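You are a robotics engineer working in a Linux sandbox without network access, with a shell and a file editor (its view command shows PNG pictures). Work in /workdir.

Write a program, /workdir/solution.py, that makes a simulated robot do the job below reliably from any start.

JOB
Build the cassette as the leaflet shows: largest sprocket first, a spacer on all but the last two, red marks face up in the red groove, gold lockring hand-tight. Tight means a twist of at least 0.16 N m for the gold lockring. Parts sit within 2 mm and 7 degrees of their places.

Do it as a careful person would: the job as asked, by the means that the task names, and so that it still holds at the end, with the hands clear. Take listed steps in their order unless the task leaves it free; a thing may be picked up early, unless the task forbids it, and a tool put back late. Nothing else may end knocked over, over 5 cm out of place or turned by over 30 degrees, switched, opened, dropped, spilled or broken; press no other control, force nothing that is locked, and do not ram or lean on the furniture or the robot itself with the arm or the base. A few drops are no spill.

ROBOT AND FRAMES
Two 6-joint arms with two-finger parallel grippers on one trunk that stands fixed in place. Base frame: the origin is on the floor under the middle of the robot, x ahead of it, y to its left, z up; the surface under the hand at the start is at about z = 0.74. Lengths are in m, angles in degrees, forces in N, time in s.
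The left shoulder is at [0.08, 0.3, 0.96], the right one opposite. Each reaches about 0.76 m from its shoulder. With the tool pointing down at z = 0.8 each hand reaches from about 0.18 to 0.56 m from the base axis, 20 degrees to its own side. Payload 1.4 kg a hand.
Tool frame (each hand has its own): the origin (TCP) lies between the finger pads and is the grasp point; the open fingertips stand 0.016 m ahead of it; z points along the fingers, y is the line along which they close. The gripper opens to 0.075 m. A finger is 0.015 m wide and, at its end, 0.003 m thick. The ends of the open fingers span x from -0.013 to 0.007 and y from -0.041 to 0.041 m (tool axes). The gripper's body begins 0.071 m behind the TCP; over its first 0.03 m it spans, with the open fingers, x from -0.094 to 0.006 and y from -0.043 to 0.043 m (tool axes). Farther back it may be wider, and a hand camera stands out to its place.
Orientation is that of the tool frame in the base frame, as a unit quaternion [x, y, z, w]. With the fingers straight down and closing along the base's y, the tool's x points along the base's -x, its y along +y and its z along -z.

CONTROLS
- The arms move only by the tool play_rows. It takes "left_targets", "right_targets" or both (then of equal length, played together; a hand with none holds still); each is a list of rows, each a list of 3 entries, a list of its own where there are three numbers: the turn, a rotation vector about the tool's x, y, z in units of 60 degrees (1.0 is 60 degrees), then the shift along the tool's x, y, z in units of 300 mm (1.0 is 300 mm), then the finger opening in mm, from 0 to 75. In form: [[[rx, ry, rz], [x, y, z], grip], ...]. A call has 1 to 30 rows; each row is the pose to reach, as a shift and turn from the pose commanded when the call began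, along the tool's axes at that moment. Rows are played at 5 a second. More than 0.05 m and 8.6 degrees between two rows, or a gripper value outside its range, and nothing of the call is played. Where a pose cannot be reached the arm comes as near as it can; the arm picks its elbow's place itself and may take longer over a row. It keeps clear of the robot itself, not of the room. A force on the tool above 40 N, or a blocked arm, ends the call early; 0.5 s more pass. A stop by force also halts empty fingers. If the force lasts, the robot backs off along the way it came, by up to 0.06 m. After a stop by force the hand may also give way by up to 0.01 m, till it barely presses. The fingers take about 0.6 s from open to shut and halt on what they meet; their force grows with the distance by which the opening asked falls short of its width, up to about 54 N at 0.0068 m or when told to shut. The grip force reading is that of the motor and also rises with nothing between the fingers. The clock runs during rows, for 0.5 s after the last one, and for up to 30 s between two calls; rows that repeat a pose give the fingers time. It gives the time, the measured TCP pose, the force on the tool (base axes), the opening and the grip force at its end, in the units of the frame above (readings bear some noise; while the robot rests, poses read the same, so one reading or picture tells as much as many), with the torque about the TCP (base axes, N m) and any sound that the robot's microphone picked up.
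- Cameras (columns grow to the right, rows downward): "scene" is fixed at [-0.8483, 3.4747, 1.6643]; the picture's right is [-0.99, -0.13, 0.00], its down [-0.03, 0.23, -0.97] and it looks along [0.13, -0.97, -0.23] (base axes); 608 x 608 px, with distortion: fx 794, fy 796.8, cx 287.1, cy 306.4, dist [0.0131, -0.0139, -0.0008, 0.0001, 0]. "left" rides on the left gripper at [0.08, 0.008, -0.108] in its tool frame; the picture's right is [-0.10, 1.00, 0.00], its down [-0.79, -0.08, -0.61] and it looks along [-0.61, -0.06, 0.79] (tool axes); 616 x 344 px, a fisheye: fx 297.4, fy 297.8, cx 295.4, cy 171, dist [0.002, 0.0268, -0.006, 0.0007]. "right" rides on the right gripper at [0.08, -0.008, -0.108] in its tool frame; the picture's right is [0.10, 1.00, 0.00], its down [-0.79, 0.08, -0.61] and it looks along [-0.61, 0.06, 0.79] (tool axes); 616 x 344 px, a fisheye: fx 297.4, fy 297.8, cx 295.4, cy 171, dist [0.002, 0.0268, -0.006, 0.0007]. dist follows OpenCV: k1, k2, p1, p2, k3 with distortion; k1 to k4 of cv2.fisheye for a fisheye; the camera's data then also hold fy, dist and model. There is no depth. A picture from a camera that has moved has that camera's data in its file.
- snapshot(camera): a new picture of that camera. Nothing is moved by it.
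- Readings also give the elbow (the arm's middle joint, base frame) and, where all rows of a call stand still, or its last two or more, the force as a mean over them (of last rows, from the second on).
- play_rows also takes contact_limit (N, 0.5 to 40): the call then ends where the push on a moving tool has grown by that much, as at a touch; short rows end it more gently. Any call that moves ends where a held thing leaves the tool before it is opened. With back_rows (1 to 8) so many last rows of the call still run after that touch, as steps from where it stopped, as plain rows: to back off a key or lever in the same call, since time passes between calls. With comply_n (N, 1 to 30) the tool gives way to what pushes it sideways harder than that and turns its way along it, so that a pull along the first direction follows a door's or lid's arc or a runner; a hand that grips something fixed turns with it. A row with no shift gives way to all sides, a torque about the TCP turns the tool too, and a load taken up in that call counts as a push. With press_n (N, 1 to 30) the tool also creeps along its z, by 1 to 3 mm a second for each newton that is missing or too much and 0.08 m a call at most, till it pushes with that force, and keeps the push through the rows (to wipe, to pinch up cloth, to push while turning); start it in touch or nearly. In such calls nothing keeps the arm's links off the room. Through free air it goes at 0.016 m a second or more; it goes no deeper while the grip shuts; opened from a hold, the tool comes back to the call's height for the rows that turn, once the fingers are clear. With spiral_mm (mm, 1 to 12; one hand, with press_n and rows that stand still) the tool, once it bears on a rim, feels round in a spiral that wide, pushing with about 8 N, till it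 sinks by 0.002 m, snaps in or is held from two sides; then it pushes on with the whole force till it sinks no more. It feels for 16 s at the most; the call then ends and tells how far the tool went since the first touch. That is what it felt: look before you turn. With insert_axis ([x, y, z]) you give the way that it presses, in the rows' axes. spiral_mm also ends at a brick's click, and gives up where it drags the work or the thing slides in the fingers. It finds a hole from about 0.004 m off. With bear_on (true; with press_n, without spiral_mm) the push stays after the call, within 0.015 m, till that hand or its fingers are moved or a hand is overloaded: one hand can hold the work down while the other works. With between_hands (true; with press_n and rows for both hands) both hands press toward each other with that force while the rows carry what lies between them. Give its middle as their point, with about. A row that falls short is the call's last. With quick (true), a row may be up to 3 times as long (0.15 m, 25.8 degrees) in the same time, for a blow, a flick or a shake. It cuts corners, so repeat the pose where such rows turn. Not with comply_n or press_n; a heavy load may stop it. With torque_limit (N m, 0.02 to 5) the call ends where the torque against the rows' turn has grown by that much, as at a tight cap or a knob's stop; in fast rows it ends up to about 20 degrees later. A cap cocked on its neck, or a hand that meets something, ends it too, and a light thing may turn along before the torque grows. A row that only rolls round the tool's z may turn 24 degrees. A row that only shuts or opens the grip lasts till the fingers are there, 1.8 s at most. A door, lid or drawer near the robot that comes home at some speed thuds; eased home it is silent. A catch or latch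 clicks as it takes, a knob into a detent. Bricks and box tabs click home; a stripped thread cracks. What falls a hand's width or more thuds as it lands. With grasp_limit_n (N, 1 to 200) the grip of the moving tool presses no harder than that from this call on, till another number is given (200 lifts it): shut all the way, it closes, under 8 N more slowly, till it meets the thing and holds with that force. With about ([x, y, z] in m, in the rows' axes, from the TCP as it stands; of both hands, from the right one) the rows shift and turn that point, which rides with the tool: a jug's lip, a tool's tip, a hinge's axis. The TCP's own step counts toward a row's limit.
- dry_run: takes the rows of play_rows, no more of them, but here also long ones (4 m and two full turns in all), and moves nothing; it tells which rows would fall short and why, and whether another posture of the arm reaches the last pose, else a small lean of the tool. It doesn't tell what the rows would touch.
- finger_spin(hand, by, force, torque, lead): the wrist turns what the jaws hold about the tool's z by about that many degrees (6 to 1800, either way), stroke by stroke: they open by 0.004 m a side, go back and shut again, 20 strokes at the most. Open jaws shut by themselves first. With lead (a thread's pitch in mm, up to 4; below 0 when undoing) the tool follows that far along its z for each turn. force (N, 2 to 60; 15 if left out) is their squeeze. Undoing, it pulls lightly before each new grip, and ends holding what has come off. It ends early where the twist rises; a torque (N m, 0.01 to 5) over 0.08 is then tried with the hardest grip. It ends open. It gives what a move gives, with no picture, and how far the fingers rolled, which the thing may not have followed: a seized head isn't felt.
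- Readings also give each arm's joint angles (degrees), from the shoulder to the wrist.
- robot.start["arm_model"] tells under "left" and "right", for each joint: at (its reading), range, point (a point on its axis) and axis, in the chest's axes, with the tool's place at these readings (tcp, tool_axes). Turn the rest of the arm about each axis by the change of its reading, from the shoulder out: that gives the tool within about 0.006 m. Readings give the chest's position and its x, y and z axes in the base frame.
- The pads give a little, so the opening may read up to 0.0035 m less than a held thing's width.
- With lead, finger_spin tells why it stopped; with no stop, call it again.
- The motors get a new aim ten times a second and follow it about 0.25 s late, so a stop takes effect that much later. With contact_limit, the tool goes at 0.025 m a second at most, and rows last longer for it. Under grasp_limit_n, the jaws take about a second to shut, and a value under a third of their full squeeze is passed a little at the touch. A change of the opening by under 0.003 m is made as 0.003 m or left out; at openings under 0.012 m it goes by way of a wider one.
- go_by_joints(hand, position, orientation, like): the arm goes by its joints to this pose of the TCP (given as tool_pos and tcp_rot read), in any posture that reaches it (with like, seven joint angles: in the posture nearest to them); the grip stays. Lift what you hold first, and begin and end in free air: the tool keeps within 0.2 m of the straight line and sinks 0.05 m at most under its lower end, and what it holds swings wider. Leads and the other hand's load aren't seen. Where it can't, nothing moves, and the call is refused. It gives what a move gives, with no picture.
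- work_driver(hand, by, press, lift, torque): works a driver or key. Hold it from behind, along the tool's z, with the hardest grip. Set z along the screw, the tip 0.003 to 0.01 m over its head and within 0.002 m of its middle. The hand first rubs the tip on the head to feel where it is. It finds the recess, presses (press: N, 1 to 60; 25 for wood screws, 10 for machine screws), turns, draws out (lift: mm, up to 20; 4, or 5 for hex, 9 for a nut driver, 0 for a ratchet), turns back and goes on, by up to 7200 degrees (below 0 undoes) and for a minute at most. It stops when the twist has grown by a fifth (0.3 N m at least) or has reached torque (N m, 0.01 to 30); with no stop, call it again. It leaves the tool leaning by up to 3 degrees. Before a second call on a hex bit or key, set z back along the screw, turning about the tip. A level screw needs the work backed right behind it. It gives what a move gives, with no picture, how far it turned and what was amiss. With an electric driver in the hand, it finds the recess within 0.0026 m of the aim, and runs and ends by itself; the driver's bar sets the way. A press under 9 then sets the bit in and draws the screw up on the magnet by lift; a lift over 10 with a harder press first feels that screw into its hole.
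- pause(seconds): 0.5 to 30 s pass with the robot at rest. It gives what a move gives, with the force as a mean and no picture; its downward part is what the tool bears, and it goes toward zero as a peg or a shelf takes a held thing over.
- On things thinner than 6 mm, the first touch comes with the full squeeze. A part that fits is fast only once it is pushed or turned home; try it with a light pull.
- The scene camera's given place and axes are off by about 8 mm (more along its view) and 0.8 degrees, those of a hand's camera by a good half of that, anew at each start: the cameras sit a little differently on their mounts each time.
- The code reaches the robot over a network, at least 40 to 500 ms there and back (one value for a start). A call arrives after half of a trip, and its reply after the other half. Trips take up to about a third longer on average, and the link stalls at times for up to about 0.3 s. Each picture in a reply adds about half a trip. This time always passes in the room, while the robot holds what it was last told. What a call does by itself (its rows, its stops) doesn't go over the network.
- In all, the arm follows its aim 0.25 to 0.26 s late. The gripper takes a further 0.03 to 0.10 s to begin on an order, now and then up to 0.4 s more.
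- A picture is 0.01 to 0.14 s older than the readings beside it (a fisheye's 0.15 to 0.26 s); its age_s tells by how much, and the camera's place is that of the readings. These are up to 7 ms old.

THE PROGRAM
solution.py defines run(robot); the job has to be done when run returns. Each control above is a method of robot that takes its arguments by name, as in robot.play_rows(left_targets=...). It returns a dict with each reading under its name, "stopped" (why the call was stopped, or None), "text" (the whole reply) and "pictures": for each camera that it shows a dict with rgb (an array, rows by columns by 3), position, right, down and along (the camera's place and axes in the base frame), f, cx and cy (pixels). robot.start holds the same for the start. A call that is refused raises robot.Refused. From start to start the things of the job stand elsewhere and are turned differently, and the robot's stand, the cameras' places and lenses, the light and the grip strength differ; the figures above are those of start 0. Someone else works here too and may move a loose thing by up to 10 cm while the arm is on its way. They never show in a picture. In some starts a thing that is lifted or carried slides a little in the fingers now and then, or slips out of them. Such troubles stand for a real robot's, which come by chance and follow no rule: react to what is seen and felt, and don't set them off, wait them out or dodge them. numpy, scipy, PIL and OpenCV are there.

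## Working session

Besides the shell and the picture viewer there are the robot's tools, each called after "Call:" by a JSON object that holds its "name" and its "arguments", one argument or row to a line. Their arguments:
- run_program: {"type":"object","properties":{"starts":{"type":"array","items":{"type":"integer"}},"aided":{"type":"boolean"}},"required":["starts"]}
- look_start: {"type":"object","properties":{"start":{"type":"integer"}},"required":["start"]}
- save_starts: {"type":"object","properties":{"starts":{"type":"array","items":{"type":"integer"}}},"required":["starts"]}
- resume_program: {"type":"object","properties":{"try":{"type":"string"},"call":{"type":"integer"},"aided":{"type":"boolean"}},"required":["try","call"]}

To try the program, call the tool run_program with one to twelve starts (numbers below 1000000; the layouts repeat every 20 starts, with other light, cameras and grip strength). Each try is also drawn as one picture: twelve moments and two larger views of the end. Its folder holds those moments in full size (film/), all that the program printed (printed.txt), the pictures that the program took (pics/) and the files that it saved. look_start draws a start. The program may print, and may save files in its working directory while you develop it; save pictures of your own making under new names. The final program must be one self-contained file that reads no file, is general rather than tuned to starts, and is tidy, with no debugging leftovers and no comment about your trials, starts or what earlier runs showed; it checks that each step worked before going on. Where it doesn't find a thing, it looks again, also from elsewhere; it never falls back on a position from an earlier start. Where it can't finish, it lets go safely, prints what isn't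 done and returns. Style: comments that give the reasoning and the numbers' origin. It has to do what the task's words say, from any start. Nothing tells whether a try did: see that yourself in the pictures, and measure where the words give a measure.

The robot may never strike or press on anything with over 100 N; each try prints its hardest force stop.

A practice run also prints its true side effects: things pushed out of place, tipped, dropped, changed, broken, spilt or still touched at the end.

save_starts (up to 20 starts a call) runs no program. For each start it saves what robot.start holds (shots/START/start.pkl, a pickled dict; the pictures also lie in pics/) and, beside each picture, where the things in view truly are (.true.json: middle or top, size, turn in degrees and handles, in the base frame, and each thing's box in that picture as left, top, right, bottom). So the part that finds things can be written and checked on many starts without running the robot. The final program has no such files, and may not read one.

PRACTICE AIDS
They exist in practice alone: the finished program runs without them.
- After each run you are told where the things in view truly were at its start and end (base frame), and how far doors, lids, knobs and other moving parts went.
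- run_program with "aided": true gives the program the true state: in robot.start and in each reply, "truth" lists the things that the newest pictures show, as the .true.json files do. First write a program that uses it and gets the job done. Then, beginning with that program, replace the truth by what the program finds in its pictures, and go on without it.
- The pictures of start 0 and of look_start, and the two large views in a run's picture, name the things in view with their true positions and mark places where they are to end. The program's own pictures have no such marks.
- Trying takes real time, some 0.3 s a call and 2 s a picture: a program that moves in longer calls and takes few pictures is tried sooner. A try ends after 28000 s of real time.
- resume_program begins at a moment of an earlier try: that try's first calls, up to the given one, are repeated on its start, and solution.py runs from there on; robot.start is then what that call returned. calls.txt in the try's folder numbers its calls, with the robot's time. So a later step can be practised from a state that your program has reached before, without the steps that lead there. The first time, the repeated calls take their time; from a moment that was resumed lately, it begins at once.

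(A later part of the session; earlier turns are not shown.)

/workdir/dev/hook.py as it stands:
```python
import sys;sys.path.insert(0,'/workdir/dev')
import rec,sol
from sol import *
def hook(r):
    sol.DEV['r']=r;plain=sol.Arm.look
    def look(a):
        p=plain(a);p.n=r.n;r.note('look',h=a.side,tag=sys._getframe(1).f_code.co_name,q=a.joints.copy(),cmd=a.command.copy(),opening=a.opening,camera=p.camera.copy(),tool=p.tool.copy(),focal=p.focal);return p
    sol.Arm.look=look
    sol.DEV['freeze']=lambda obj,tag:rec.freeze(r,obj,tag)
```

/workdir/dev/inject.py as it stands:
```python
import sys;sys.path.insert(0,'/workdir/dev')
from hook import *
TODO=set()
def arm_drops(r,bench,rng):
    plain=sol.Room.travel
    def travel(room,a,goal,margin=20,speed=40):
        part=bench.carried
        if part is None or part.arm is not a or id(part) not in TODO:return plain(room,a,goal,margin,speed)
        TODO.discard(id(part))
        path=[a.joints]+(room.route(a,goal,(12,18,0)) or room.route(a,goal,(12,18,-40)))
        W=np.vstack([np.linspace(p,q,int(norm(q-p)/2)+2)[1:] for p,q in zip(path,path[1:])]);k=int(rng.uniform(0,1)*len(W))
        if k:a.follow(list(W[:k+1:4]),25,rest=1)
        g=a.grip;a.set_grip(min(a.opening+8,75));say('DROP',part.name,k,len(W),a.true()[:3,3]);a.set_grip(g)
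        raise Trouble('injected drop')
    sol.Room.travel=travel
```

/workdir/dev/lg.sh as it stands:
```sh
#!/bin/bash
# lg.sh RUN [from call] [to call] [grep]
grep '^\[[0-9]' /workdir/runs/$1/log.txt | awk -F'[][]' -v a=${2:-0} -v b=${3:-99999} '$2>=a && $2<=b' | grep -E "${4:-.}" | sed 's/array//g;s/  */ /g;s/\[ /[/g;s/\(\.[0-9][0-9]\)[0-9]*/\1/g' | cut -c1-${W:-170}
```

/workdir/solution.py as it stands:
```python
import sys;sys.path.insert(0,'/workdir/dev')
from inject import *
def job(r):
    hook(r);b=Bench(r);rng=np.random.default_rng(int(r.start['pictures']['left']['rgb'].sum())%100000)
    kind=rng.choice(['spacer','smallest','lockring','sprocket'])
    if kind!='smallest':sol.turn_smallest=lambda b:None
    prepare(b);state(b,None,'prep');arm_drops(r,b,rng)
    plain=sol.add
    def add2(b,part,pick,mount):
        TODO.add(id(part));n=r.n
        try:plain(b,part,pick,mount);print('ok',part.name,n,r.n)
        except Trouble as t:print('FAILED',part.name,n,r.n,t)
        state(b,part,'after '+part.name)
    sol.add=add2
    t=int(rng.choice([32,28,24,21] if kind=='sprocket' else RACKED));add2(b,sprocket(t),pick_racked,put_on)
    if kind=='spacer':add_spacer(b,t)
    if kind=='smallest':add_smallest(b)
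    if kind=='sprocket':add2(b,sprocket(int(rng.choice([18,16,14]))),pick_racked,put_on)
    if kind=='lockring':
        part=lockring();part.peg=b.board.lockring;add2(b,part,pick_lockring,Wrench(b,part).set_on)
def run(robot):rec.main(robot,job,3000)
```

Call:
{"name": "run_program", "arguments": {
  "starts": [67,68,69,70,71,72,73,74,75,76,77,78],
  "aided": true
}}

```text
start 67: the program ran to its end; ended at 508 s after 181 calls; force stops 0; side effects: none; picture: runs/030_start67/film.png
truly, at the start (base frame, m): thirty-two-tooth sprocket middle [0.536, 0.215, 0.822], turned -90.0 degrees; cassette spacer middle [0.346, 0.092, 0.763], turned -90.0 degrees; twenty-eight-tooth sprocket middle [0.516, -0.275, 0.814], turned -90.0 degrees; cassette spacer middle [0.421, 0.092, 0.763], turned -90.0 degrees; twenty-four-tooth sprocket middle [0.466, 0.215, 0.806], turned -90.0 degrees; cassette spacer middle [0.496, 0.092, 0.763], turned -90.0 degrees; twenty-one-tooth sprocket middle [0.436, -0.275, 0.8], turned -90.0 degrees; cassette spacer middle [0.346, -0.152, 0.763], turned -90.0 degrees; eighteen-tooth sprocket middle [0.401, 0.214, 0.795], turned -90.0 degrees; cassette spacer middle [0.421, -0.152, 0.763], turned -90.0 degrees; sixteen-tooth sprocket middle [0.361, -0.277, 0.791], turned -90.0 degrees; cassette spacer middle [0.496, -0.152, 0.763], turned -90.0 degrees; fourteen-tooth sprocket middle [0.341, 0.213, 0.787], turned -90.0 degrees; twelve-tooth sprocket middle [0.356, 0.012, 0.764], turned -90.0 degrees; gold lockring middle [0.356, -0.072, 0.764], turned -90.0 degrees; red t-shirt middle [0.458, -0.576, 0.77], its own corners (two of the hem, then the upper outer ends) [[0.551, -0.503, 0.743], [0.414, -0.539, 0.742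], [0.418, -0.559, 0.754], [0.541, -0.587, 0.741]], the middle of its top edge [0.398, -0.611, 0.745], 19% lying open
truly, at the end (base frame, m): thirty-two-tooth sprocket middle [0.536, 0.215, 0.822], turned -90.0 degrees; cassette spacer middle [0.346, 0.092, 0.763], turned -90.0 degrees; twenty-eight-tooth sprocket middle [0.516, -0.275, 0.814], turned -90.0 degrees; cassette spacer middle [0.421, 0.092, 0.763], turned -90.0 degrees; twenty-four-tooth sprocket middle [0.466, 0.215, 0.806], turned -90.0 degrees; cassette spacer middle [0.496, 0.092, 0.763], turned -90.0 degrees; twenty-one-tooth sprocket middle [0.436, -0.275, 0.8], turned -90.0 degrees; cassette spacer middle [0.346, -0.152, 0.763], turned -90.0 degrees; eighteen-tooth sprocket middle [0.586, 0.045, 0.757], turned 145.0 degrees; cassette spacer middle [0.421, -0.152, 0.763], turned -90.0 degrees; sixteen-tooth sprocket middle [0.361, -0.277, 0.791], turned -90.0 degrees; cassette spacer middle [0.496, -0.152, 0.763], turned -90.0 degrees; fourteen-tooth sprocket middle [0.341, 0.213, 0.787], turned -90.0 degrees; twelve-tooth sprocket middle [0.356, 0.012, 0.764], turned -90.0 degrees; gold lockring middle [0.508, -0.022, 0.924], turned -90.0 degrees; hub stand middle [0.501, -0.03, 0.835], turned -90.0 degrees
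Trying again: injected drop.
Trying again: the 18-tooth sprocket lies where no hand can take it.
Trying again: the 18-tooth sprocket lies where no hand can take it.
Trying again: the 18-tooth sprocket lies where no hand can take it.
Trying again: the 18-tooth sprocket lies where no hand can take it.
Trying again: the 18-tooth sprocket lies where no hand can take it.
Trying again: the 18-tooth sprocket lies where no hand can take it.
Trying again: the 18-tooth sprocket lies where no hand can take it.
FAILED 18-tooth sprocket 58 111 the 18-tooth sprocket couldn't be put on
Trying again: injected drop.
ok lockring 111 181
calls 181 real 640 cpu 55

start 68: the program ran to its end; ended at 571 s after 220 calls; force stops 0; side effects: none; picture: runs/030_start68/film.png
truly, at the start (base frame, m): thirty-two-tooth sprocket middle [0.536, 0.265, 0.822], turned -90.0 degrees; cassette spacer middle [0.346, 0.142, 0.763], turned -90.0 degrees; twenty-eight-tooth sprocket middle [0.516, -0.225, 0.814], turned -90.0 degrees; cassette spacer middle [0.421, 0.142, 0.763], turned -90.0 degrees; twenty-four-tooth sprocket middle [0.466, 0.265, 0.806], turned -90.0 degrees; cassette spacer middle [0.496, 0.142, 0.763], turned -90.0 degrees; twenty-one-tooth sprocket middle [0.436, -0.225, 0.8], turned -90.0 degrees; cassette spacer middle [0.346, -0.102, 0.763], turned -90.0 degrees; eighteen-tooth sprocket middle [0.401, 0.264, 0.795], turned -90.0 degrees; cassette spacer middle [0.421, -0.102, 0.763], turned -90.0 degrees; sixteen-tooth sprocket middle [0.361, -0.227, 0.791], turned -90.0 degrees; cassette spacer middle [0.496, -0.102, 0.763], turned -90.0 degrees; fourteen-tooth sprocket middle [0.341, 0.263, 0.787], turned -90.0 degrees; twelve-tooth sprocket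 middle [0.356, 0.062, 0.764], turned -90.0 degrees; gold lockring middle [0.356, -0.022, 0.764], turned -90.0 degrees; red t-shirt middle [0.458, -0.526, 0.77], its own corners (two of the hem, then the upper outer ends) [[0.551, -0.453, 0.743], [0.414, -0.489, 0.742], [0.418, -0.509, 0.754], [0.541, -0.537, 0.741]], the middle of its top edge [0.398, -0.561, 0.745], 19% lying open
truly, at the end (base frame, m): thirty-two-tooth sprocket middle [0.536, 0.265, 0.822], turned -90.0 degrees; cassette spacer middle [0.345, 0.143, 0.763], turned -89.0 degrees; twenty-eight-tooth sprocket middle [0.516, -0.225, 0.814], turned -90.0 degrees; cassette spacer middle [0.421, 0.142, 0.763], turned -90.0 degrees; twenty-four-tooth sprocket middle [0.466, 0.265, 0.806], turned -90.0 degrees; cassette spacer middle [0.496, 0.142, 0.763], turned -90.0 degrees; twenty-one-tooth sprocket middle [0.501, 0.02, 0.885], turned 90.0 degrees; cassette spacer middle [0.346, -0.102, 0.763], turned -90.0 degrees; eighteen-tooth sprocket middle [0.401, 0.264, 0.795], turned -90.0 degrees; cassette spacer middle [0.406, -0.109, 0.762], turned -83.0 degrees; sixteen-tooth sprocket middle [0.361, -0.227, 0.791], turned -90.0 degrees; cassette spacer middle [0.496, -0.104, 0.763], turned -90.0 degrees; fourteen-tooth sprocket middle [0.341, 0.263, 0.787], turned -90.0 degrees; twelve-tooth sprocket middle [0.356, 0.06, 0.764], turned -89.0 degrees; gold lockring middle [0.501, 0.02, 0.924], turned 109.0 degrees; hub stand middle [0.501, 0.02, 0.835], turned -90.0 degrees
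Trying again: injected drop.
ok 21-tooth sprocket 58 108
Trying again: the right hand was stopped on its way: the other arm is too near.
Trying again: injected drop.
Trying again: the left hand was stopped on its way: stopped in row 16 (left hand): the held thing left the tool; the commanded pose is now the measured one.
ok lockring 108 216
calls 216 real 753 cpu 42

start 69: the program ran to its end; ended at 657 s after 234 calls; force stops 0; side effects: none; picture: runs/030_start69/film.png
truly, at the start (base frame, m): thirty-two-tooth sprocket middle [0.586, 0.215, 0.822], turned -90.0 degrees; cassette spacer middle [0.396, 0.092, 0.763], turned -90.0 degrees; twenty-eight-tooth sprocket middle [0.566, -0.275, 0.814], turned -90.0 degrees; cassette spacer middle [0.471, 0.092, 0.763], turned -90.0 degrees; twenty-four-tooth sprocket middle [0.516, 0.215, 0.806], turned -90.0 degrees; cassette spacer middle [0.546, 0.092, 0.763], turned -90.0 degrees; twenty-one-tooth sprocket middle [0.486, -0.275, 0.8], turned -90.0 degrees; cassette spacer middle [0.396, -0.152, 0.763], turned -90.0 degrees; eighteen-tooth sprocket middle [0.451, 0.214, 0.795], turned -90.0 degrees; cassette spacer middle [0.471, -0.152, 0.763], turned -90.0 degrees; sixteen-tooth sprocket middle [0.411, -0.277, 0.791], turned -90.0 degrees; cassette spacer middle [0.546, -0.152, 0.763], turned -90.0 degrees; fourteen-tooth sprocket middle [0.391, 0.213, 0.787], turned -90.0 degrees; twelve-tooth sprocket middle [0.406, 0.012, 0.764], turned -90.0 degrees; gold lockring middle [0.406, -0.072, 0.764], turned -90.0 degrees; red t-shirt middle [0.508, -0.576, 0.77], its own corners (two of the hem, then the upper outer ends) [[0.601, -0.503, 0.743], [0.464, -0.539, 0.742], [0.468,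 -0.559, 0.754], [0.591, -0.587, 0.741]], the middle of its top edge [0.448, -0.611, 0.745], 19% lying open
truly, at the end (base frame, m): thirty-two-tooth sprocket middle [0.544, 0.215, 0.822], turned -90.0 degrees; cassette spacer middle [0.352, 0.093, 0.763], turned -90.0 degrees; twenty-eight-tooth sprocket middle [0.619, -0.188, 0.75], turned -8.0 degrees; cassette spacer middle [0.427, 0.093, 0.763], turned -90.0 degrees; twenty-four-tooth sprocket middle [0.472, 0.215, 0.806], turned -90.0 degrees; cassette spacer middle [0.502, 0.092, 0.763], turned -90.0 degrees; twenty-one-tooth sprocket middle [0.441, -0.274, 0.8], turned -90.0 degrees; cassette spacer middle [0.351, -0.151, 0.763], turned -90.0 degrees; eighteen-tooth sprocket middle [0.407, 0.214, 0.795], turned -90.0 degrees; cassette spacer middle [0.426, -0.151, 0.763], turned -90.0 degrees; sixteen-tooth sprocket middle [0.366, -0.276, 0.791], turned -90.0 degrees; cassette spacer middle [0.538, -0.131, 0.753], turned -116.0 degrees; fourteen-tooth sprocket middle [0.347, 0.214, 0.787], turned -90.0 degrees; twelve-tooth sprocket middle [0.362, 0.013, 0.764], turned -90.0 degrees; gold lockring middle [0.361, -0.071, 0.764], turned -90.0 degrees; red t-shirt middle [0.508, -0.576, 0.77], its own corners (two of the hem, then the upper outer ends) [[0.601, -0.503, 0.743], [0.464, -0.539, 0.742], [0.468, -0.559, 0.754], [0.591, -0.587, 0.741]], the middle of its top edge [0.448, -0.611, 0.745], 19% lying open
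Trying again: injected drop.
Trying again: the 28-tooth sprocket lies where no hand can take it.
Trying again: the 28-tooth sprocket lies where no hand can take it.
Trying again: the 28-tooth sprocket lies where no hand can take it.
Trying again: the 28-tooth sprocket lies where no hand can take it.
Trying again: the 28-tooth sprocket lies where no hand can take it.
Trying again: the 28-tooth sprocket lies where no hand can take it.
Trying again: the 28-tooth sprocket lies where no hand can take it.
FAILED 28-tooth sprocket 94 144 the 28-tooth sprocket couldn't be put on
Trying again: injected drop.
Trying again: the spacer isn't in the fingers.
Trying again: the right hand came down on something.
Trying again: the spacer lies where no hand can take it.
Trying again: the spacer isn't in the fingers.
Trying again: the right hand can't reach [ 561. -134.  773.].
Trying again: the spacer isn't in the fingers.
Trying again: the right hand can't reach [ 543. -126.  779.].
FAILED spacer 144 234 the spacer couldn't be put on
calls 234 real 997 cpu 95

start 70: the program ran to its end; ended at 444 s after 165 calls; force stops 0; side effects: none; picture: runs/030_start70/film.png
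truly, at the start (base frame, m): thirty-two-tooth sprocket middle [0.536, 0.215, 0.822], turned -90.0 degrees; cassette spacer middle [0.346, 0.092, 0.763], turned -90.0 degrees; twenty-eight-tooth sprocket middle [0.516, -0.275, 0.814], turned -90.0 degrees; cassette spacer middle [0.421, 0.092, 0.763], turned -90.0 degrees; twenty-four-tooth sprocket middle [0.466, 0.215, 0.806], turned -90.0 degrees; cassette spacer middle [0.496, 0.092, 0.763], turned -90.0 degrees; twenty-one-tooth sprocket middle [0.436, -0.275, 0.8], turned -90.0 degrees; cassette spacer middle [0.346, -0.152, 0.763], turned -90.0 degrees; eighteen-tooth sprocket middle [0.401, 0.214, 0.795], turned -90.0 degrees; cassette spacer middle [0.421, -0.152, 0.763], turned -90.0 degrees; sixteen-tooth sprocket middle [0.361, -0.277, 0.791], turned -90.0 degrees; cassette spacer middle [0.496, -0.152, 0.763], turned -90.0 degrees; fourteen-tooth sprocket middle [0.341, 0.213, 0.787], turned -90.0 degrees; twelve-tooth sprocket middle [0.356, 0.012, 0.764], turned -90.0 degrees; gold lockring middle [0.356, -0.072, 0.764], turned -90.0 degrees; hub stand middle [0.501, -0.03, 0.835], turned -90.0 degrees
truly, at the end (base frame, m): thirty-two-tooth sprocket middle [0.536, 0.215, 0.823], turned -90.0 degrees; cassette spacer middle [0.346, 0.092, 0.763], turned -90.0 degrees; twenty-eight-tooth sprocket middle [0.501, -0.03, 0.885], turned 90.0 degrees; cassette spacer middle [0.421, 0.092, 0.763], turned -90.0 degrees; twenty-four-tooth sprocket middle [0.466, 0.215, 0.806], turned -90.0 degrees; cassette spacer middle [0.496, 0.092, 0.763], turned -90.0 degrees; twenty-one-tooth sprocket middle [0.436, -0.275, 0.801], turned -90.0 degrees; cassette spacer middle [0.346, -0.152, 0.763], turned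 -90.0 degrees; eighteen-tooth sprocket middle [0.501, -0.03, 0.887], turned 90.0 degrees; cassette spacer middle [0.421, -0.152, 0.763], turned -90.0 degrees; cassette spacer middle [0.494, -0.152, 0.763], turned -80.0 degrees; fourteen-tooth sprocket middle [0.341, 0.213, 0.787], turned -90.0 degrees; twelve-tooth sprocket middle [0.356, 0.012, 0.764], turned -90.0 degrees; gold lockring middle [0.356, -0.072, 0.764], turned -90.0 degrees; hub stand middle [0.501, -0.03, 0.835], turned -90.0 degrees; cassette parts board middle [0.446, -0.03, 0.758], turned -90.0 degrees
Trying again: injected drop.
ok 28-tooth sprocket 58 114
Trying again: injected drop.
ok 18-tooth sprocket 114 165
calls 165 real 622 cpu 33

start 71: the program ran to its end; ended at 548 s after 216 calls; force stops 0; side effects: none; picture: runs/030_start71/film.png
truly, at the start (base frame, m): thirty-two-tooth sprocket middle [0.586, 0.215, 0.822], turned -90.0 degrees; cassette spacer middle [0.396, 0.092, 0.763], turned -90.0 degrees; twenty-eight-tooth sprocket middle [0.566, -0.275, 0.814], turned -90.0 degrees; cassette spacer middle [0.471, 0.092, 0.763], turned -90.0 degrees; twenty-four-tooth sprocket middle [0.516, 0.215, 0.806], turned -90.0 degrees; cassette spacer middle [0.546, 0.092, 0.763], turned -90.0 degrees; twenty-one-tooth sprocket middle [0.486, -0.275, 0.8], turned -90.0 degrees; cassette spacer middle [0.396, -0.152, 0.763], turned -90.0 degrees; eighteen-tooth sprocket middle [0.451, 0.214, 0.795], turned -90.0 degrees; cassette spacer middle [0.471, -0.152, 0.763], turned -90.0 degrees; sixteen-tooth sprocket middle [0.411, -0.277, 0.791], turned -90.0 degrees; cassette spacer middle [0.546, -0.152, 0.763], turned -90.0 degrees; fourteen-tooth sprocket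 middle [0.391, 0.213, 0.787], turned -90.0 degrees; twelve-tooth sprocket middle [0.406, 0.012, 0.764], turned -90.0 degrees; gold lockring middle [0.406, -0.072, 0.764], turned -90.0 degrees; red t-shirt middle [0.508, -0.576, 0.77], its own corners (two of the hem, then the upper outer ends) [[0.601, -0.503, 0.743], [0.464, -0.539, 0.742], [0.468, -0.559, 0.754], [0.591, -0.587, 0.741]], the middle of its top edge [0.448, -0.611, 0.745], 19% lying open
truly, at the end (base frame, m): thirty-two-tooth sprocket middle [0.503, -0.029, 0.885], turned 90.0 degrees; cassette spacer middle [0.348, 0.093, 0.763], turned -90.0 degrees; twenty-eight-tooth sprocket middle [0.519, -0.274, 0.814], turned -90.0 degrees; cassette spacer middle [0.421, 0.093, 0.763], turned -87.0 degrees; twenty-four-tooth sprocket middle [0.467, 0.216, 0.806], turned -90.0 degrees; cassette spacer middle [0.498, 0.093, 0.763], turned -90.0 degrees; twenty-one-tooth sprocket middle [0.439, -0.274, 0.8], turned -90.0 degrees; cassette spacer middle [0.349, -0.151, 0.763], turned -90.0 degrees; eighteen-tooth sprocket middle [0.402, 0.214, 0.795], turned -90.0 degrees; cassette spacer middle [0.423, -0.151, 0.763], turned -90.0 degrees; sixteen-tooth sprocket middle [0.503, -0.029, 0.887], turned 90.0 degrees; cassette spacer middle [0.501, -0.15, 0.763], turned -96.0 degrees; fourteen-tooth sprocket middle [0.342, 0.214, 0.787], turned -90.0 degrees; twelve-tooth sprocket middle [0.351, 0.002, 0.763], turned -102.0 degrees; gold lockring middle [0.358, -0.071, 0.764], turned -90.0 degrees; hub stand middle [0.503, -0.029, 0.835], turned -90.0 degrees
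Trying again: injected drop.
ok 32-tooth sprocket 95 150
Trying again: injected drop.
Trying again: the left hand was stopped on its way: the other arm is too near.
ok 16-tooth sprocket 150 216
calls 216 real 967 cpu 36

start 72: the program ran to its end; ended at 469 s after 163 calls; force stops 0; side effects: none; picture: runs/030_start72/film.png
truly, at the start (base frame, m): thirty-two-tooth sprocket middle [0.536, 0.215, 0.822], turned -90.0 degrees; cassette spacer middle [0.346, 0.092, 0.763], turned -90.0 degrees; twenty-eight-tooth sprocket middle [0.516, -0.275, 0.814], turned -90.0 degrees; cassette spacer middle [0.421, 0.092, 0.763], turned -90.0 degrees; twenty-four-tooth sprocket middle [0.466, 0.215, 0.806], turned -90.0 degrees; cassette spacer middle [0.496, 0.092, 0.763], turned -90.0 degrees; twenty-one-tooth sprocket middle [0.436, -0.275, 0.8], turned -90.0 degrees; cassette spacer middle [0.346, -0.152, 0.763], turned -90.0 degrees; eighteen-tooth sprocket middle [0.401, 0.214, 0.795], turned -90.0 degrees; cassette spacer middle [0.421, -0.152, 0.763], turned -90.0 degrees; sixteen-tooth sprocket middle [0.361, -0.277, 0.791], turned -90.0 degrees; cassette spacer middle [0.496, -0.152, 0.763], turned -90.0 degrees; fourteen-tooth sprocket middle [0.341, 0.213, 0.787], turned -90.0 degrees; twelve-tooth sprocket middle [0.356, 0.012, 0.764], turned -90.0 degrees; gold lockring middle [0.356, -0.072, 0.764], turned -90.0 degrees; red t-shirt middle [0.458, -0.576, 0.77], its own corners (two of the hem, then the upper outer ends) [[0.551, -0.503, 0.743], [0.414, -0.539, 0.742], [0.418, -0.559, 0.754], [0.541, -0.587, 0.741]], the middle of its top edge [0.398, -0.611, 0.745], 19% lying open
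truly, at the end (base frame, m): thirty-two-tooth sprocket middle [0.536, 0.215, 0.822], turned -90.0 degrees; cassette spacer middle [0.346, 0.09, 0.763], turned -87.0 degrees; twenty-eight-tooth sprocket middle [0.516, -0.275, 0.815], turned -90.0 degrees; cassette spacer middle [0.501, -0.03, 0.887], turned -79.0 degrees; twenty-four-tooth sprocket middle [0.466, 0.215, 0.807], turned -90.0 degrees; cassette spacer middle [0.532, 0.046, 0.764], turned -101.0 degrees; twenty-one-tooth sprocket middle [0.436, -0.275, 0.801], turned -90.0 degrees; cassette spacer middle [0.346, -0.152, 0.763], turned -90.0 degrees; eighteen-tooth sprocket middle [0.501, -0.03, 0.885], turned 90.0 degrees; cassette spacer middle [0.421, -0.152, 0.763], turned -90.0 degrees; sixteen-tooth sprocket middle [0.361, -0.277, 0.791], turned -90.0 degrees; cassette spacer middle [0.496, -0.152, 0.763], turned -90.0 degrees; fourteen-tooth sprocket middle [0.341, 0.213, 0.787], turned -90.0 degrees; twelve-tooth sprocket middle [0.356, 0.012, 0.764], turned -90.0 degrees; gold lockring middle [0.356, -0.072, 0.764], turned -90.0 degrees; hub stand middle [0.501, -0.03, 0.835], turned -90.0 degrees
Trying again: injected drop.
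ok 18-tooth sprocket 58 110
Trying again: injected drop.
Trying again: the spacer lies where no hand can take it.
ok spacer 110 163
calls 163 real 644 cpu 27

start 73: the program ran to its end; ended at 536 s after 218 calls; force stops 0; side effects: none; picture: runs/030_start73/film.png
truly, at the start (base frame, m): thirty-two-tooth sprocket middle [0.536, 0.215, 0.822], turned -90.0 degrees; cassette spacer middle [0.346, 0.092, 0.763], turned -90.0 degrees; twenty-eight-tooth sprocket middle [0.516, -0.275, 0.814], turned -90.0 degrees; cassette spacer middle [0.421, 0.092, 0.763], turned -90.0 degrees; twenty-four-tooth sprocket middle [0.466, 0.215, 0.806], turned -90.0 degrees; cassette spacer middle [0.496, 0.092, 0.763], turned -90.0 degrees; twenty-one-tooth sprocket middle [0.436, -0.275, 0.8], turned -90.0 degrees; cassette spacer middle [0.346, -0.152, 0.763], turned -90.0 degrees; eighteen-tooth sprocket middle [0.401, 0.214, 0.795], turned -90.0 degrees; cassette spacer middle [0.421, -0.152, 0.763], turned -90.0 degrees; sixteen-tooth sprocket middle [0.361, -0.277, 0.791], turned -90.0 degrees; cassette spacer middle [0.496, -0.152, 0.763], turned -90.0 degrees; fourteen-tooth sprocket middle [0.341, 0.213, 0.787], turned -90.0 degrees; twelve-tooth sprocket middle [0.356, 0.012, 0.764], turned -90.0 degrees; gold lockring middle [0.356, -0.072, 0.764], turned -90.0 degrees; red t-shirt middle [0.458, -0.576, 0.77], its own corners (two of the hem, then the upper outer ends) [[0.551, -0.503, 0.743], [0.414, -0.539, 0.742], [0.418, -0.559, 0.754], [0.541, -0.587, 0.741]], the middle of its top edge [0.398, -0.611, 0.745], 19% lying open
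truly, at the end (base frame, m): thirty-two-tooth sprocket middle [0.536, 0.215, 0.823], turned -90.0 degrees; cassette spacer middle [0.346, 0.092, 0.763], turned -90.0 degrees; twenty-eight-tooth sprocket middle [0.516, -0.275, 0.815], turned -90.0 degrees; cassette spacer middle [0.421, 0.092, 0.763], turned -90.0 degrees; twenty-four-tooth sprocket middle [0.466, 0.215, 0.807], turned -90.0 degrees; cassette spacer middle [0.506, 0.09, 0.762], turned -73.0 degrees; twenty-one-tooth sprocket middle [0.436, -0.275, 0.801], turned -90.0 degrees; cassette spacer middle [0.346, -0.152, 0.763], turned -90.0 degrees; eighteen-tooth sprocket middle [0.501, -0.03, 0.885], turned 91.0 degrees; cassette spacer middle [0.421, -0.152, 0.763], turned -90.0 degrees; sixteen-tooth sprocket middle [0.361, -0.277, 0.791], turned -90.0 degrees; cassette spacer middle [0.496, -0.152, 0.763], turned -90.0 degrees; fourteen-tooth sprocket middle [0.341, 0.213, 0.787], turned -90.0 degrees; twelve-tooth sprocket middle [0.501, -0.03, 0.888], turned 91.0 degrees; gold lockring middle [0.356, -0.072, 0.764], turned -90.0 degrees; hub stand middle [0.501, -0.03, 0.835], turned -90.0 degrees
Trying again: injected drop.
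ok 18-tooth sprocket 73 125
Trying again: the left hand was stopped on its way: the other arm is too near.
Trying again: the left hand was stopped on its way: the other arm is too near.
Trying again: the left hand was stopped on its way: the other arm is too near.
Trying again: injected drop.
Trying again: the 12-tooth sprocket isn't seen on the stack.
ok 12-tooth sprocket 125 211
calls 211 real 781 cpu 31

start 74: the program ran to its end; ended at 724 s after 253 calls; force stops 0; side effects: none; picture: runs/030_start74/film.png
truly, at the start (base frame, m): thirty-two-tooth sprocket middle [0.536, 0.215, 0.822], turned -90.0 degrees; cassette spacer middle [0.346, 0.092, 0.763], turned -90.0 degrees; twenty-eight-tooth sprocket middle [0.516, -0.275, 0.814], turned -90.0 degrees; cassette spacer middle [0.421, 0.092, 0.763], turned -90.0 degrees; twenty-four-tooth sprocket middle [0.466, 0.215, 0.806], turned -90.0 degrees; cassette spacer middle [0.496, 0.092, 0.763], turned -90.0 degrees; twenty-one-tooth sprocket middle [0.436, -0.275, 0.8], turned -90.0 degrees; cassette spacer middle [0.346, -0.152, 0.763], turned -90.0 degrees; eighteen-tooth sprocket middle [0.401, 0.214, 0.795], turned -90.0 degrees; cassette spacer middle [0.421, -0.152, 0.763], turned -90.0 degrees; sixteen-tooth sprocket middle [0.361, -0.277, 0.791], turned -90.0 degrees; cassette spacer middle [0.496, -0.152, 0.763], turned -90.0 degrees; fourteen-tooth sprocket middle [0.341, 0.213, 0.787], turned -90.0 degrees; twelve-tooth sprocket middle [0.356, 0.012, 0.764], turned -90.0 degrees; gold lockring middle [0.356, -0.072, 0.764], turned -90.0 degrees; red t-shirt middle [0.458, -0.576, 0.77], its own corners (two of the hem, then the upper outer ends) [[0.551, -0.503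, 0.743], [0.414, -0.539, 0.742], [0.418, -0.559, 0.754], [0.541, -0.587, 0.741]], the middle of its top edge [0.398, -0.611, 0.745], 19% lying open
truly, at the end (base frame, m): thirty-two-tooth sprocket middle [0.337, 0.087, 0.767], turned 93.0 degrees; cassette spacer middle [0.344, 0.092, 0.763], turned -91.0 degrees; twenty-eight-tooth sprocket middle [0.516, -0.275, 0.815], turned -90.0 degrees; cassette spacer middle [0.421, 0.092, 0.763], turned -90.0 degrees; twenty-four-tooth sprocket middle [0.466, 0.215, 0.806], turned -90.0 degrees; cassette spacer middle [0.501, -0.03, 0.885], turned -35.0 degrees; twenty-one-tooth sprocket middle [0.436, -0.275, 0.8], turned -90.0 degrees; cassette spacer middle [0.346, -0.152, 0.763], turned -90.0 degrees; eighteen-tooth sprocket middle [0.401, 0.214, 0.795], turned -90.0 degrees; cassette spacer middle [0.501, -0.03, 0.888], turned -60.0 degrees; sixteen-tooth sprocket middle [0.361, -0.277, 0.791], turned -90.0 degrees; cassette spacer middle [0.496, -0.152, 0.763], turned -90.0 degrees; fourteen-tooth sprocket middle [0.341, 0.213, 0.787], turned -90.0 degrees; twelve-tooth sprocket middle [0.356, 0.012, 0.764], turned -90.0 degrees; gold lockring middle [0.356, -0.072, 0.764], turned -90.0 degrees; red t-shirt middle [0.458, -0.576, 0.77], its own corners (two of the hem, then the upper outer ends) [[0.551, -0.503, 0.743], [0.414, -0.539, 0.742], [0.418, -0.559, 0.754], [0.541, -0.587, 0.741]], the middle of its top edge [0.398, -0.611, 0.745], 19% lying open
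Trying again: injected drop.
Trying again: the 32-tooth sprocket lies where no hand can take it.
Trying again: the 32-tooth sprocket lies where no hand can take it.
Trying again: the 32-tooth sprocket lies where no hand can take it.
Trying again: the 32-tooth sprocket lies where no hand can take it.
Trying again: the 32-tooth sprocket lies where no hand can take it.
Trying again: the 32-tooth sprocket lies where no hand can take it.
Trying again: the 32-tooth sprocket lies where no hand can take it.
FAILED 32-tooth sprocket 58 113 the 32-tooth sprocket couldn't be put on
Trying again: injected drop.
Trying again: the spacer lies where no hand can take it.
Trying again: the spacer lies where no hand can take it.
Trying again: the spacer isn't seen on the stack.
Trying again: the spacer isn't seen on the stack.
Trying again: the spacer lies where no hand can take it.
Trying again: the spacer lies where no hand can take it.
Trying again: the spacer lies where no hand can take it.
FAILED spacer 113 253 the spacer couldn't be put on
calls 253 real 854 cpu 105

start 75: the program ran to its end; ended at 505 s after 183 calls; force stops 0; side effects: none; picture: runs/030_start75/film.png
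truly, at the start (base frame, m): thirty-two-tooth sprocket middle [0.536, 0.215, 0.822], turned -90.0 degrees; cassette spacer middle [0.346, 0.092, 0.763], turned -90.0 degrees; twenty-eight-tooth sprocket middle [0.516, -0.275, 0.814], turned -90.0 degrees; cassette spacer middle [0.421, 0.092, 0.763], turned -90.0 degrees; twenty-four-tooth sprocket middle [0.466, 0.215, 0.806], turned -90.0 degrees; cassette spacer middle [0.496, 0.092, 0.763], turned -90.0 degrees; twenty-one-tooth sprocket middle [0.436, -0.275, 0.8], turned -90.0 degrees; cassette spacer middle [0.346, -0.152, 0.763], turned -90.0 degrees; eighteen-tooth sprocket middle [0.401, 0.214, 0.795], turned -90.0 degrees; cassette spacer middle [0.421, -0.152, 0.763], turned -90.0 degrees; sixteen-tooth sprocket middle [0.361, -0.277, 0.791], turned -90.0 degrees; cassette spacer middle [0.496, -0.152, 0.763], turned -90.0 degrees; fourteen-tooth sprocket middle [0.341, 0.213, 0.787], turned -90.0 degrees; twelve-tooth sprocket middle [0.356, 0.012, 0.764], turned -90.0 degrees; gold lockring middle [0.356, -0.072, 0.764], turned -90.0 degrees; red t-shirt middle [0.458, -0.576, 0.77], its own corners (two of the hem, then the upper outer ends) [[0.551, -0.503, 0.743], [0.414, -0.539, 0.742], [0.418, -0.559, 0.754], [0.541, -0.587, 0.741]], the middle of its top edge [0.398, -0.611, 0.745], 19% lying open
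truly, at the end (base frame, m): thirty-two-tooth sprocket middle [0.536, 0.215, 0.822], turned -90.0 degrees; twenty-eight-tooth sprocket middle [0.516, -0.275, 0.814], turned -90.0 degrees; cassette spacer middle [0.421, 0.092, 0.763], turned -90.0 degrees; twenty-four-tooth sprocket middle [0.466, 0.215, 0.806], turned -90.0 degrees; cassette spacer middle [0.496, 0.092, 0.763], turned -90.0 degrees; twenty-one-tooth sprocket middle [0.501, -0.03, 0.885], turned 90.0 degrees; cassette spacer middle [0.346, -0.152, 0.763], turned -90.0 degrees; eighteen-tooth sprocket middle [0.401, 0.214, 0.795], turned -90.0 degrees; cassette spacer middle [0.421, -0.152, 0.763], turned -90.0 degrees; sixteen-tooth sprocket middle [0.361, -0.277, 0.791], turned -90.0 degrees; cassette spacer middle [0.496, -0.152, 0.763], turned -90.0 degrees; fourteen-tooth sprocket middle [0.341, 0.213, 0.787], turned -90.0 degrees; twelve-tooth sprocket middle [0.356, 0.013, 0.764], turned -89.0 degrees; gold lockring middle [0.501, -0.03, 0.924], turned -69.0 degrees; hub stand middle [0.501, -0.03, 0.835], turned -90.0 degrees; cassette parts board middle [0.446, -0.03, 0.758], turned -90.0 degrees
Trying again: injected drop.
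ok 21-tooth sprocket 58 114
Trying again: the right hand was stopped on its way: the other arm is too near.
Trying again: injected drop.
ok lockring 114 181
calls 181 real 665 cpu 31

start 76: the program ran to its end; ended at 480 s after 169 calls; force stops 0; side effects: none; picture: runs/030_start76/film.png
truly, at the start (base frame, m): thirty-two-tooth sprocket middle [0.536, 0.215, 0.822], turned -90.0 degrees; cassette spacer middle [0.346, 0.092, 0.763], turned -90.0 degrees; twenty-eight-tooth sprocket middle [0.516, -0.275, 0.814], turned -90.0 degrees; cassette spacer middle [0.421, 0.092, 0.763], turned -90.0 degrees; twenty-four-tooth sprocket middle [0.466, 0.215, 0.806], turned -90.0 degrees; cassette spacer middle [0.496, 0.092, 0.763], turned -90.0 degrees; twenty-one-tooth sprocket middle [0.436, -0.275, 0.8], turned -90.0 degrees; cassette spacer middle [0.346, -0.152, 0.763], turned -90.0 degrees; eighteen-tooth sprocket middle [0.401, 0.214, 0.795], turned -90.0 degrees; cassette spacer middle [0.421, -0.152, 0.763], turned -90.0 degrees; sixteen-tooth sprocket middle [0.361, -0.277, 0.791], turned -90.0 degrees; cassette spacer middle [0.496, -0.152, 0.763], turned -90.0 degrees; fourteen-tooth sprocket middle [0.341, 0.213, 0.787], turned -90.0 degrees; twelve-tooth sprocket middle [0.356, 0.012, 0.764], turned -90.0 degrees; gold lockring middle [0.356, -0.072, 0.764], turned -90.0 degrees; red t-shirt middle [0.458, -0.576, 0.77], its own corners (two of the hem, then the upper outer ends) [[0.551, -0.503, 0.743], [0.414, -0.539, 0.742], [0.418, -0.559, 0.754], [0.541, -0.587, 0.741]], the middle of its top edge [0.398, -0.611, 0.745], 19% lying open
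truly, at the end (base frame, m): thirty-two-tooth sprocket middle [0.536, 0.215, 0.823], turned -90.0 degrees; cassette spacer middle [0.346, 0.092, 0.763], turned -90.0 degrees; twenty-eight-tooth sprocket middle [0.501, -0.03, 0.885], turned 91.0 degrees; cassette spacer middle [0.421, 0.092, 0.763], turned -90.0 degrees; twenty-four-tooth sprocket middle [0.466, 0.215, 0.807], turned -90.0 degrees; cassette spacer middle [0.496, 0.092, 0.763], turned -90.0 degrees; twenty-one-tooth sprocket middle [0.436, -0.275, 0.801], turned -90.0 degrees; cassette spacer middle [0.346, -0.152, 0.763], turned -90.0 degrees; eighteen-tooth sprocket middle [0.401, 0.214, 0.795], turned -90.0 degrees; cassette spacer middle [0.421, -0.152, 0.763], turned -90.0 degrees; sixteen-tooth sprocket middle [0.361, -0.277, 0.791], turned -90.0 degrees; cassette spacer middle [0.602, -0.075, 0.751], turned -2.0 degrees; fourteen-tooth sprocket middle [0.341, 0.213, 0.787], turned -90.0 degrees; twelve-tooth sprocket middle [0.356, 0.012, 0.764], turned -90.0 degrees; gold lockring middle [0.356, -0.072, 0.764], turned -90.0 degrees; red t-shirt middle [0.458, -0.576, 0.77], its own corners (two of the hem, then the upper outer ends) [[0.551, -0.503, 0.743], [0.414, -0.539, 0.742], [0.418, -0.559, 0.754], [0.541, -0.587, 0.741]], the middle of its top edge [0.398, -0.611, 0.745], 19% lying open
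Trying again: injected drop.
ok 28-tooth sprocket 58 112
Trying again: injected drop.
Trying again: the spacer lies where no hand can take it.
Trying again: the spacer lies where no hand can take it.
Trying again: the spacer lies where no hand can take it.
Trying again: the spacer lies where no hand can take it.
Trying again: the spacer lies where no hand can take it.
Trying again: the spacer lies where no hand can take it.
Trying again: the spacer lies where no hand can take it.
FAILED spacer 112 169 the spacer couldn't be put on
calls 169 real 617 cpu 47

start 77: the program ran to its end; ended at 384 s after 152 calls; force stops 0; side effects: none; picture: runs/030_start77/film.png
truly, at the start (base frame, m): thirty-two-tooth sprocket middle [0.536, 0.215, 0.822], turned -90.0 degrees; cassette spacer middle [0.346, 0.092, 0.763], turned -90.0 degrees; twenty-eight-tooth sprocket middle [0.516, -0.275, 0.814], turned -90.0 degrees; cassette spacer middle [0.421, 0.092, 0.763], turned -90.0 degrees; twenty-four-tooth sprocket middle [0.466, 0.215, 0.806], turned -90.0 degrees; cassette spacer middle [0.496, 0.092, 0.763], turned -90.0 degrees; twenty-one-tooth sprocket middle [0.436, -0.275, 0.8], turned -90.0 degrees; cassette spacer middle [0.346, -0.152, 0.763], turned -90.0 degrees; eighteen-tooth sprocket middle [0.401, 0.214, 0.795], turned -90.0 degrees; cassette spacer middle [0.421, -0.152, 0.763], turned -90.0 degrees; sixteen-tooth sprocket middle [0.361, -0.277, 0.791], turned -90.0 degrees; cassette spacer middle [0.496, -0.152, 0.763], turned -90.0 degrees; fourteen-tooth sprocket middle [0.341, 0.213, 0.787], turned -90.0 degrees; twelve-tooth sprocket middle [0.356, 0.012, 0.764], turned -90.0 degrees; gold lockring middle [0.356, -0.072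, 0.764], turned -90.0 degrees; hub stand middle [0.501, -0.03, 0.835], turned -90.0 degrees
truly, at the end (base frame, m): thirty-two-tooth sprocket middle [0.536, 0.215, 0.823], turned -90.0 degrees; cassette spacer middle [0.346, 0.092, 0.763], turned -90.0 degrees; twenty-eight-tooth sprocket middle [0.516, -0.275, 0.815], turned -90.0 degrees; cassette spacer middle [0.421, 0.092, 0.763], turned -90.0 degrees; twenty-four-tooth sprocket middle [0.501, -0.03, 0.885], turned 90.0 degrees; cassette spacer middle [0.501, -0.03, 0.887], turned -83.0 degrees; twenty-one-tooth sprocket middle [0.436, -0.275, 0.801], turned -90.0 degrees; cassette spacer middle [0.346, -0.152, 0.763], turned -90.0 degrees; eighteen-tooth sprocket middle [0.401, 0.214, 0.795], turned -90.0 degrees; cassette spacer middle [0.421, -0.152, 0.763], turned -90.0 degrees; sixteen-tooth sprocket middle [0.361, -0.277, 0.791], turned -90.0 degrees; cassette spacer middle [0.496, -0.152, 0.763], turned -90.0 degrees; fourteen-tooth sprocket middle [0.341, 0.213, 0.787], turned -90.0 degrees; twelve-tooth sprocket middle [0.356, 0.012, 0.764], turned -90.0 degrees; gold lockring middle [0.356, -0.072, 0.764], turned -90.0 degrees; hub stand middle [0.501, -0.03, 0.835], turned -90.0 degrees
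Trying again: injected drop.
ok 24-tooth sprocket 58 110
Trying again: injected drop.
ok spacer 110 152
calls 152 real 541 cpu 24

start 78: the program ran to its end; ended at 889 s after 290 calls; force stops 0; side effects: cs hub tipped; picture: runs/030_start78/film.png
truly, at the start (base frame, m): thirty-two-tooth sprocket middle [0.536, 0.215, 0.822], turned -90.0 degrees; cassette spacer middle [0.346, 0.092, 0.763], turned -90.0 degrees; twenty-eight-tooth sprocket middle [0.516, -0.275, 0.814], turned -90.0 degrees; cassette spacer middle [0.421, 0.092, 0.763], turned -90.0 degrees; twenty-four-tooth sprocket middle [0.466, 0.215, 0.806], turned -90.0 degrees; cassette spacer middle [0.496, 0.092, 0.763], turned -90.0 degrees; twenty-one-tooth sprocket middle [0.436, -0.275, 0.8], turned -90.0 degrees; cassette spacer middle [0.346, -0.152, 0.763], turned -90.0 degrees; eighteen-tooth sprocket middle [0.401, 0.214, 0.795], turned -90.0 degrees; cassette spacer middle [0.421, -0.152, 0.763], turned -90.0 degrees; sixteen-tooth sprocket middle [0.361, -0.277, 0.791], turned -90.0 degrees; cassette spacer middle [0.496, -0.152, 0.763], turned -90.0 degrees; fourteen-tooth sprocket middle [0.341, 0.213, 0.787], turned -90.0 degrees; twelve-tooth sprocket middle [0.356, 0.012, 0.764], turned -90.0 degrees; gold lockring middle [0.356, -0.072, 0.764], turned -90.0 degrees; hub stand middle [0.501, -0.03, 0.835], turned -90.0 degrees
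truly, at the end (base frame, m): thirty-two-tooth sprocket middle [0.535, 0.216, 0.823], turned -90.0 degrees; cassette spacer middle [0.345, 0.093, 0.763], turned -90.0 degrees; twenty-eight-tooth sprocket middle [0.515, -0.274, 0.815], turned -90.0 degrees; cassette spacer middle [0.42, 0.093, 0.763], turned -90.0 degrees; twenty-four-tooth sprocket middle [0.465, 0.216, 0.807], turned -90.0 degrees; cassette spacer middle [0.495, 0.093, 0.763], turned -90.0 degrees; twenty-one-tooth sprocket middle [0.434, -0.277, 0.8], turned -90.0 degrees; cassette spacer middle [0.345, -0.151, 0.763], turned -90.0 degrees; eighteen-tooth sprocket middle [0.421, -0.207, 0.789], turned -125.0 degrees; cassette spacer middle [0.42, -0.151, 0.763], turned -90.0 degrees; sixteen-tooth sprocket middle [0.36, -0.276, 0.791], turned -90.0 degrees; cassette spacer middle [0.495, -0.151, 0.763], turned -90.0 degrees; fourteen-tooth sprocket middle [0.34, 0.214, 0.787], turned -90.0 degrees; twelve-tooth sprocket middle [0.355, 0.014, 0.764], turned -94.0 degrees; gold lockring middle [0.4, -0.238, 0.78], turned 145.0 degrees; red t-shirt middle [0.458, -0.576, 0.77], its own corners (two of the hem, then the upper outer ends) [[0.551, -0.503, 0.743], [0.414, -0.539, 0.742], [0.418, -0.559, 0.754], [0.541, -0.587, 0.741]], the middle of its top edge [0.398, -0.611, 0.745], 19% lying open
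Trying again: injected drop.
ok 18-tooth sprocket 58 116
Trying again: injected drop.
Trying again: the lockring lies where no hand can take it.
Trying again: the right hand came down on something.
Trying again: the lockring doesn't go onto the hub.
Trying again: the hub wasn't seen.
Trying again: the hub wasn't seen.
Trying again: the left hand was stopped on its way: stopped in row 15 (left hand): the held thing left the tool; the commanded pose is now the measured one.
Trying again: the lockring lies where no hand can take it.
FAILED lockring 116 290 the lockring couldn't be put on
calls 290 real 1763 cpu 62
```

```bash
cd /workdir
cp solution.py dev/sol_rec.py; for s in 67 69 74; do echo == $s; W=150 dev/lg.sh 030_start$s 58 135 'DROP|spotted|close|TROUBLE|mark at' | sed -n 1,7p; done
```

```text
== 67
[70] DROP 18-tooth sprocket 90 127 [496.3 15.11 937.35]
[71] TROUBLE injected drop ('TRUE', [400.0, 214.0, 835.0], -89.0, 90)
[78] spotted 0.64 [0.36 0.01 0.93 580.1 51.06 761.78]
[80] close 0.71 [0.36 0.01 0.93 581.19 53.4 759.03] ('TRUE', [586.0, 45.0, 757.0], 145.0, 158)
[81] TROUBLE the 18-tooth sprocket lies where no hand can take it ('TRUE', [586.0, 45.0, 757.0], 145.0, 158)
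[83] spotted 0.65 [0.36 0.01 0.93 579.41 49.73 761.8 ]
[85] close 0.71 [0.36 0.01 0.93 581.6 52.71 759.14] ('TRUE', [586.0, 45.0, 757.0], 145.0, 158)
== 69
[106] DROP 28-tooth sprocket 96 150 [511.88 -105.25 941.58]
[107] TROUBLE injected drop ('TRUE', [520.0, -275.0, 856.0], -90.0, 90)
[111] spotted 0.42 [0.14 0.01 0.99 618.69 -182.14 748.75]
[113] close 0.82 [0.17 0. 0.98 618. -186.32 747.41] ('TRUE', [613.0, -186.0, 751.0], -7.0, 170)
[114] TROUBLE the 28-tooth sprocket lies where no hand can take it ('TRUE', [613.0, -186.0, 751.0], -7.0, 170)
[116] spotted 0.68 [0.17 0. 0.99 618.91 -182.38 748.77]
[118] close 0.81 [0.17 0. 0.98 617.68 -186.26 747.05] ('TRUE', [613.0, -186.0, 751.0], -7.0, 170)
== 74
[75] DROP 32-tooth sprocket 130 199 [355.98 86.22 983.82]
[76] TROUBLE injected drop ('TRUE', [535.0, 215.0, 864.0], -88.0, 90)
[80] spotted 0.64 [-0.06 0.02 1. 337.87 93.95 765.13]
[82] close 0.78 [-0.05 0.02 1. 337.99 95.72 765.02] ('TRUE', [337.0, 87.0, 767.0], 93.0, 3)
[82] mark at 19.9 -0.3
[83] TROUBLE the 32-tooth sprocket lies where no hand can take it ('TRUE', [337.0, 87.0, 767.0], 93.0, 3)
[85] spotted 0.55 [-0.05 0.01 1. 336.37 93.9 765.38]
```

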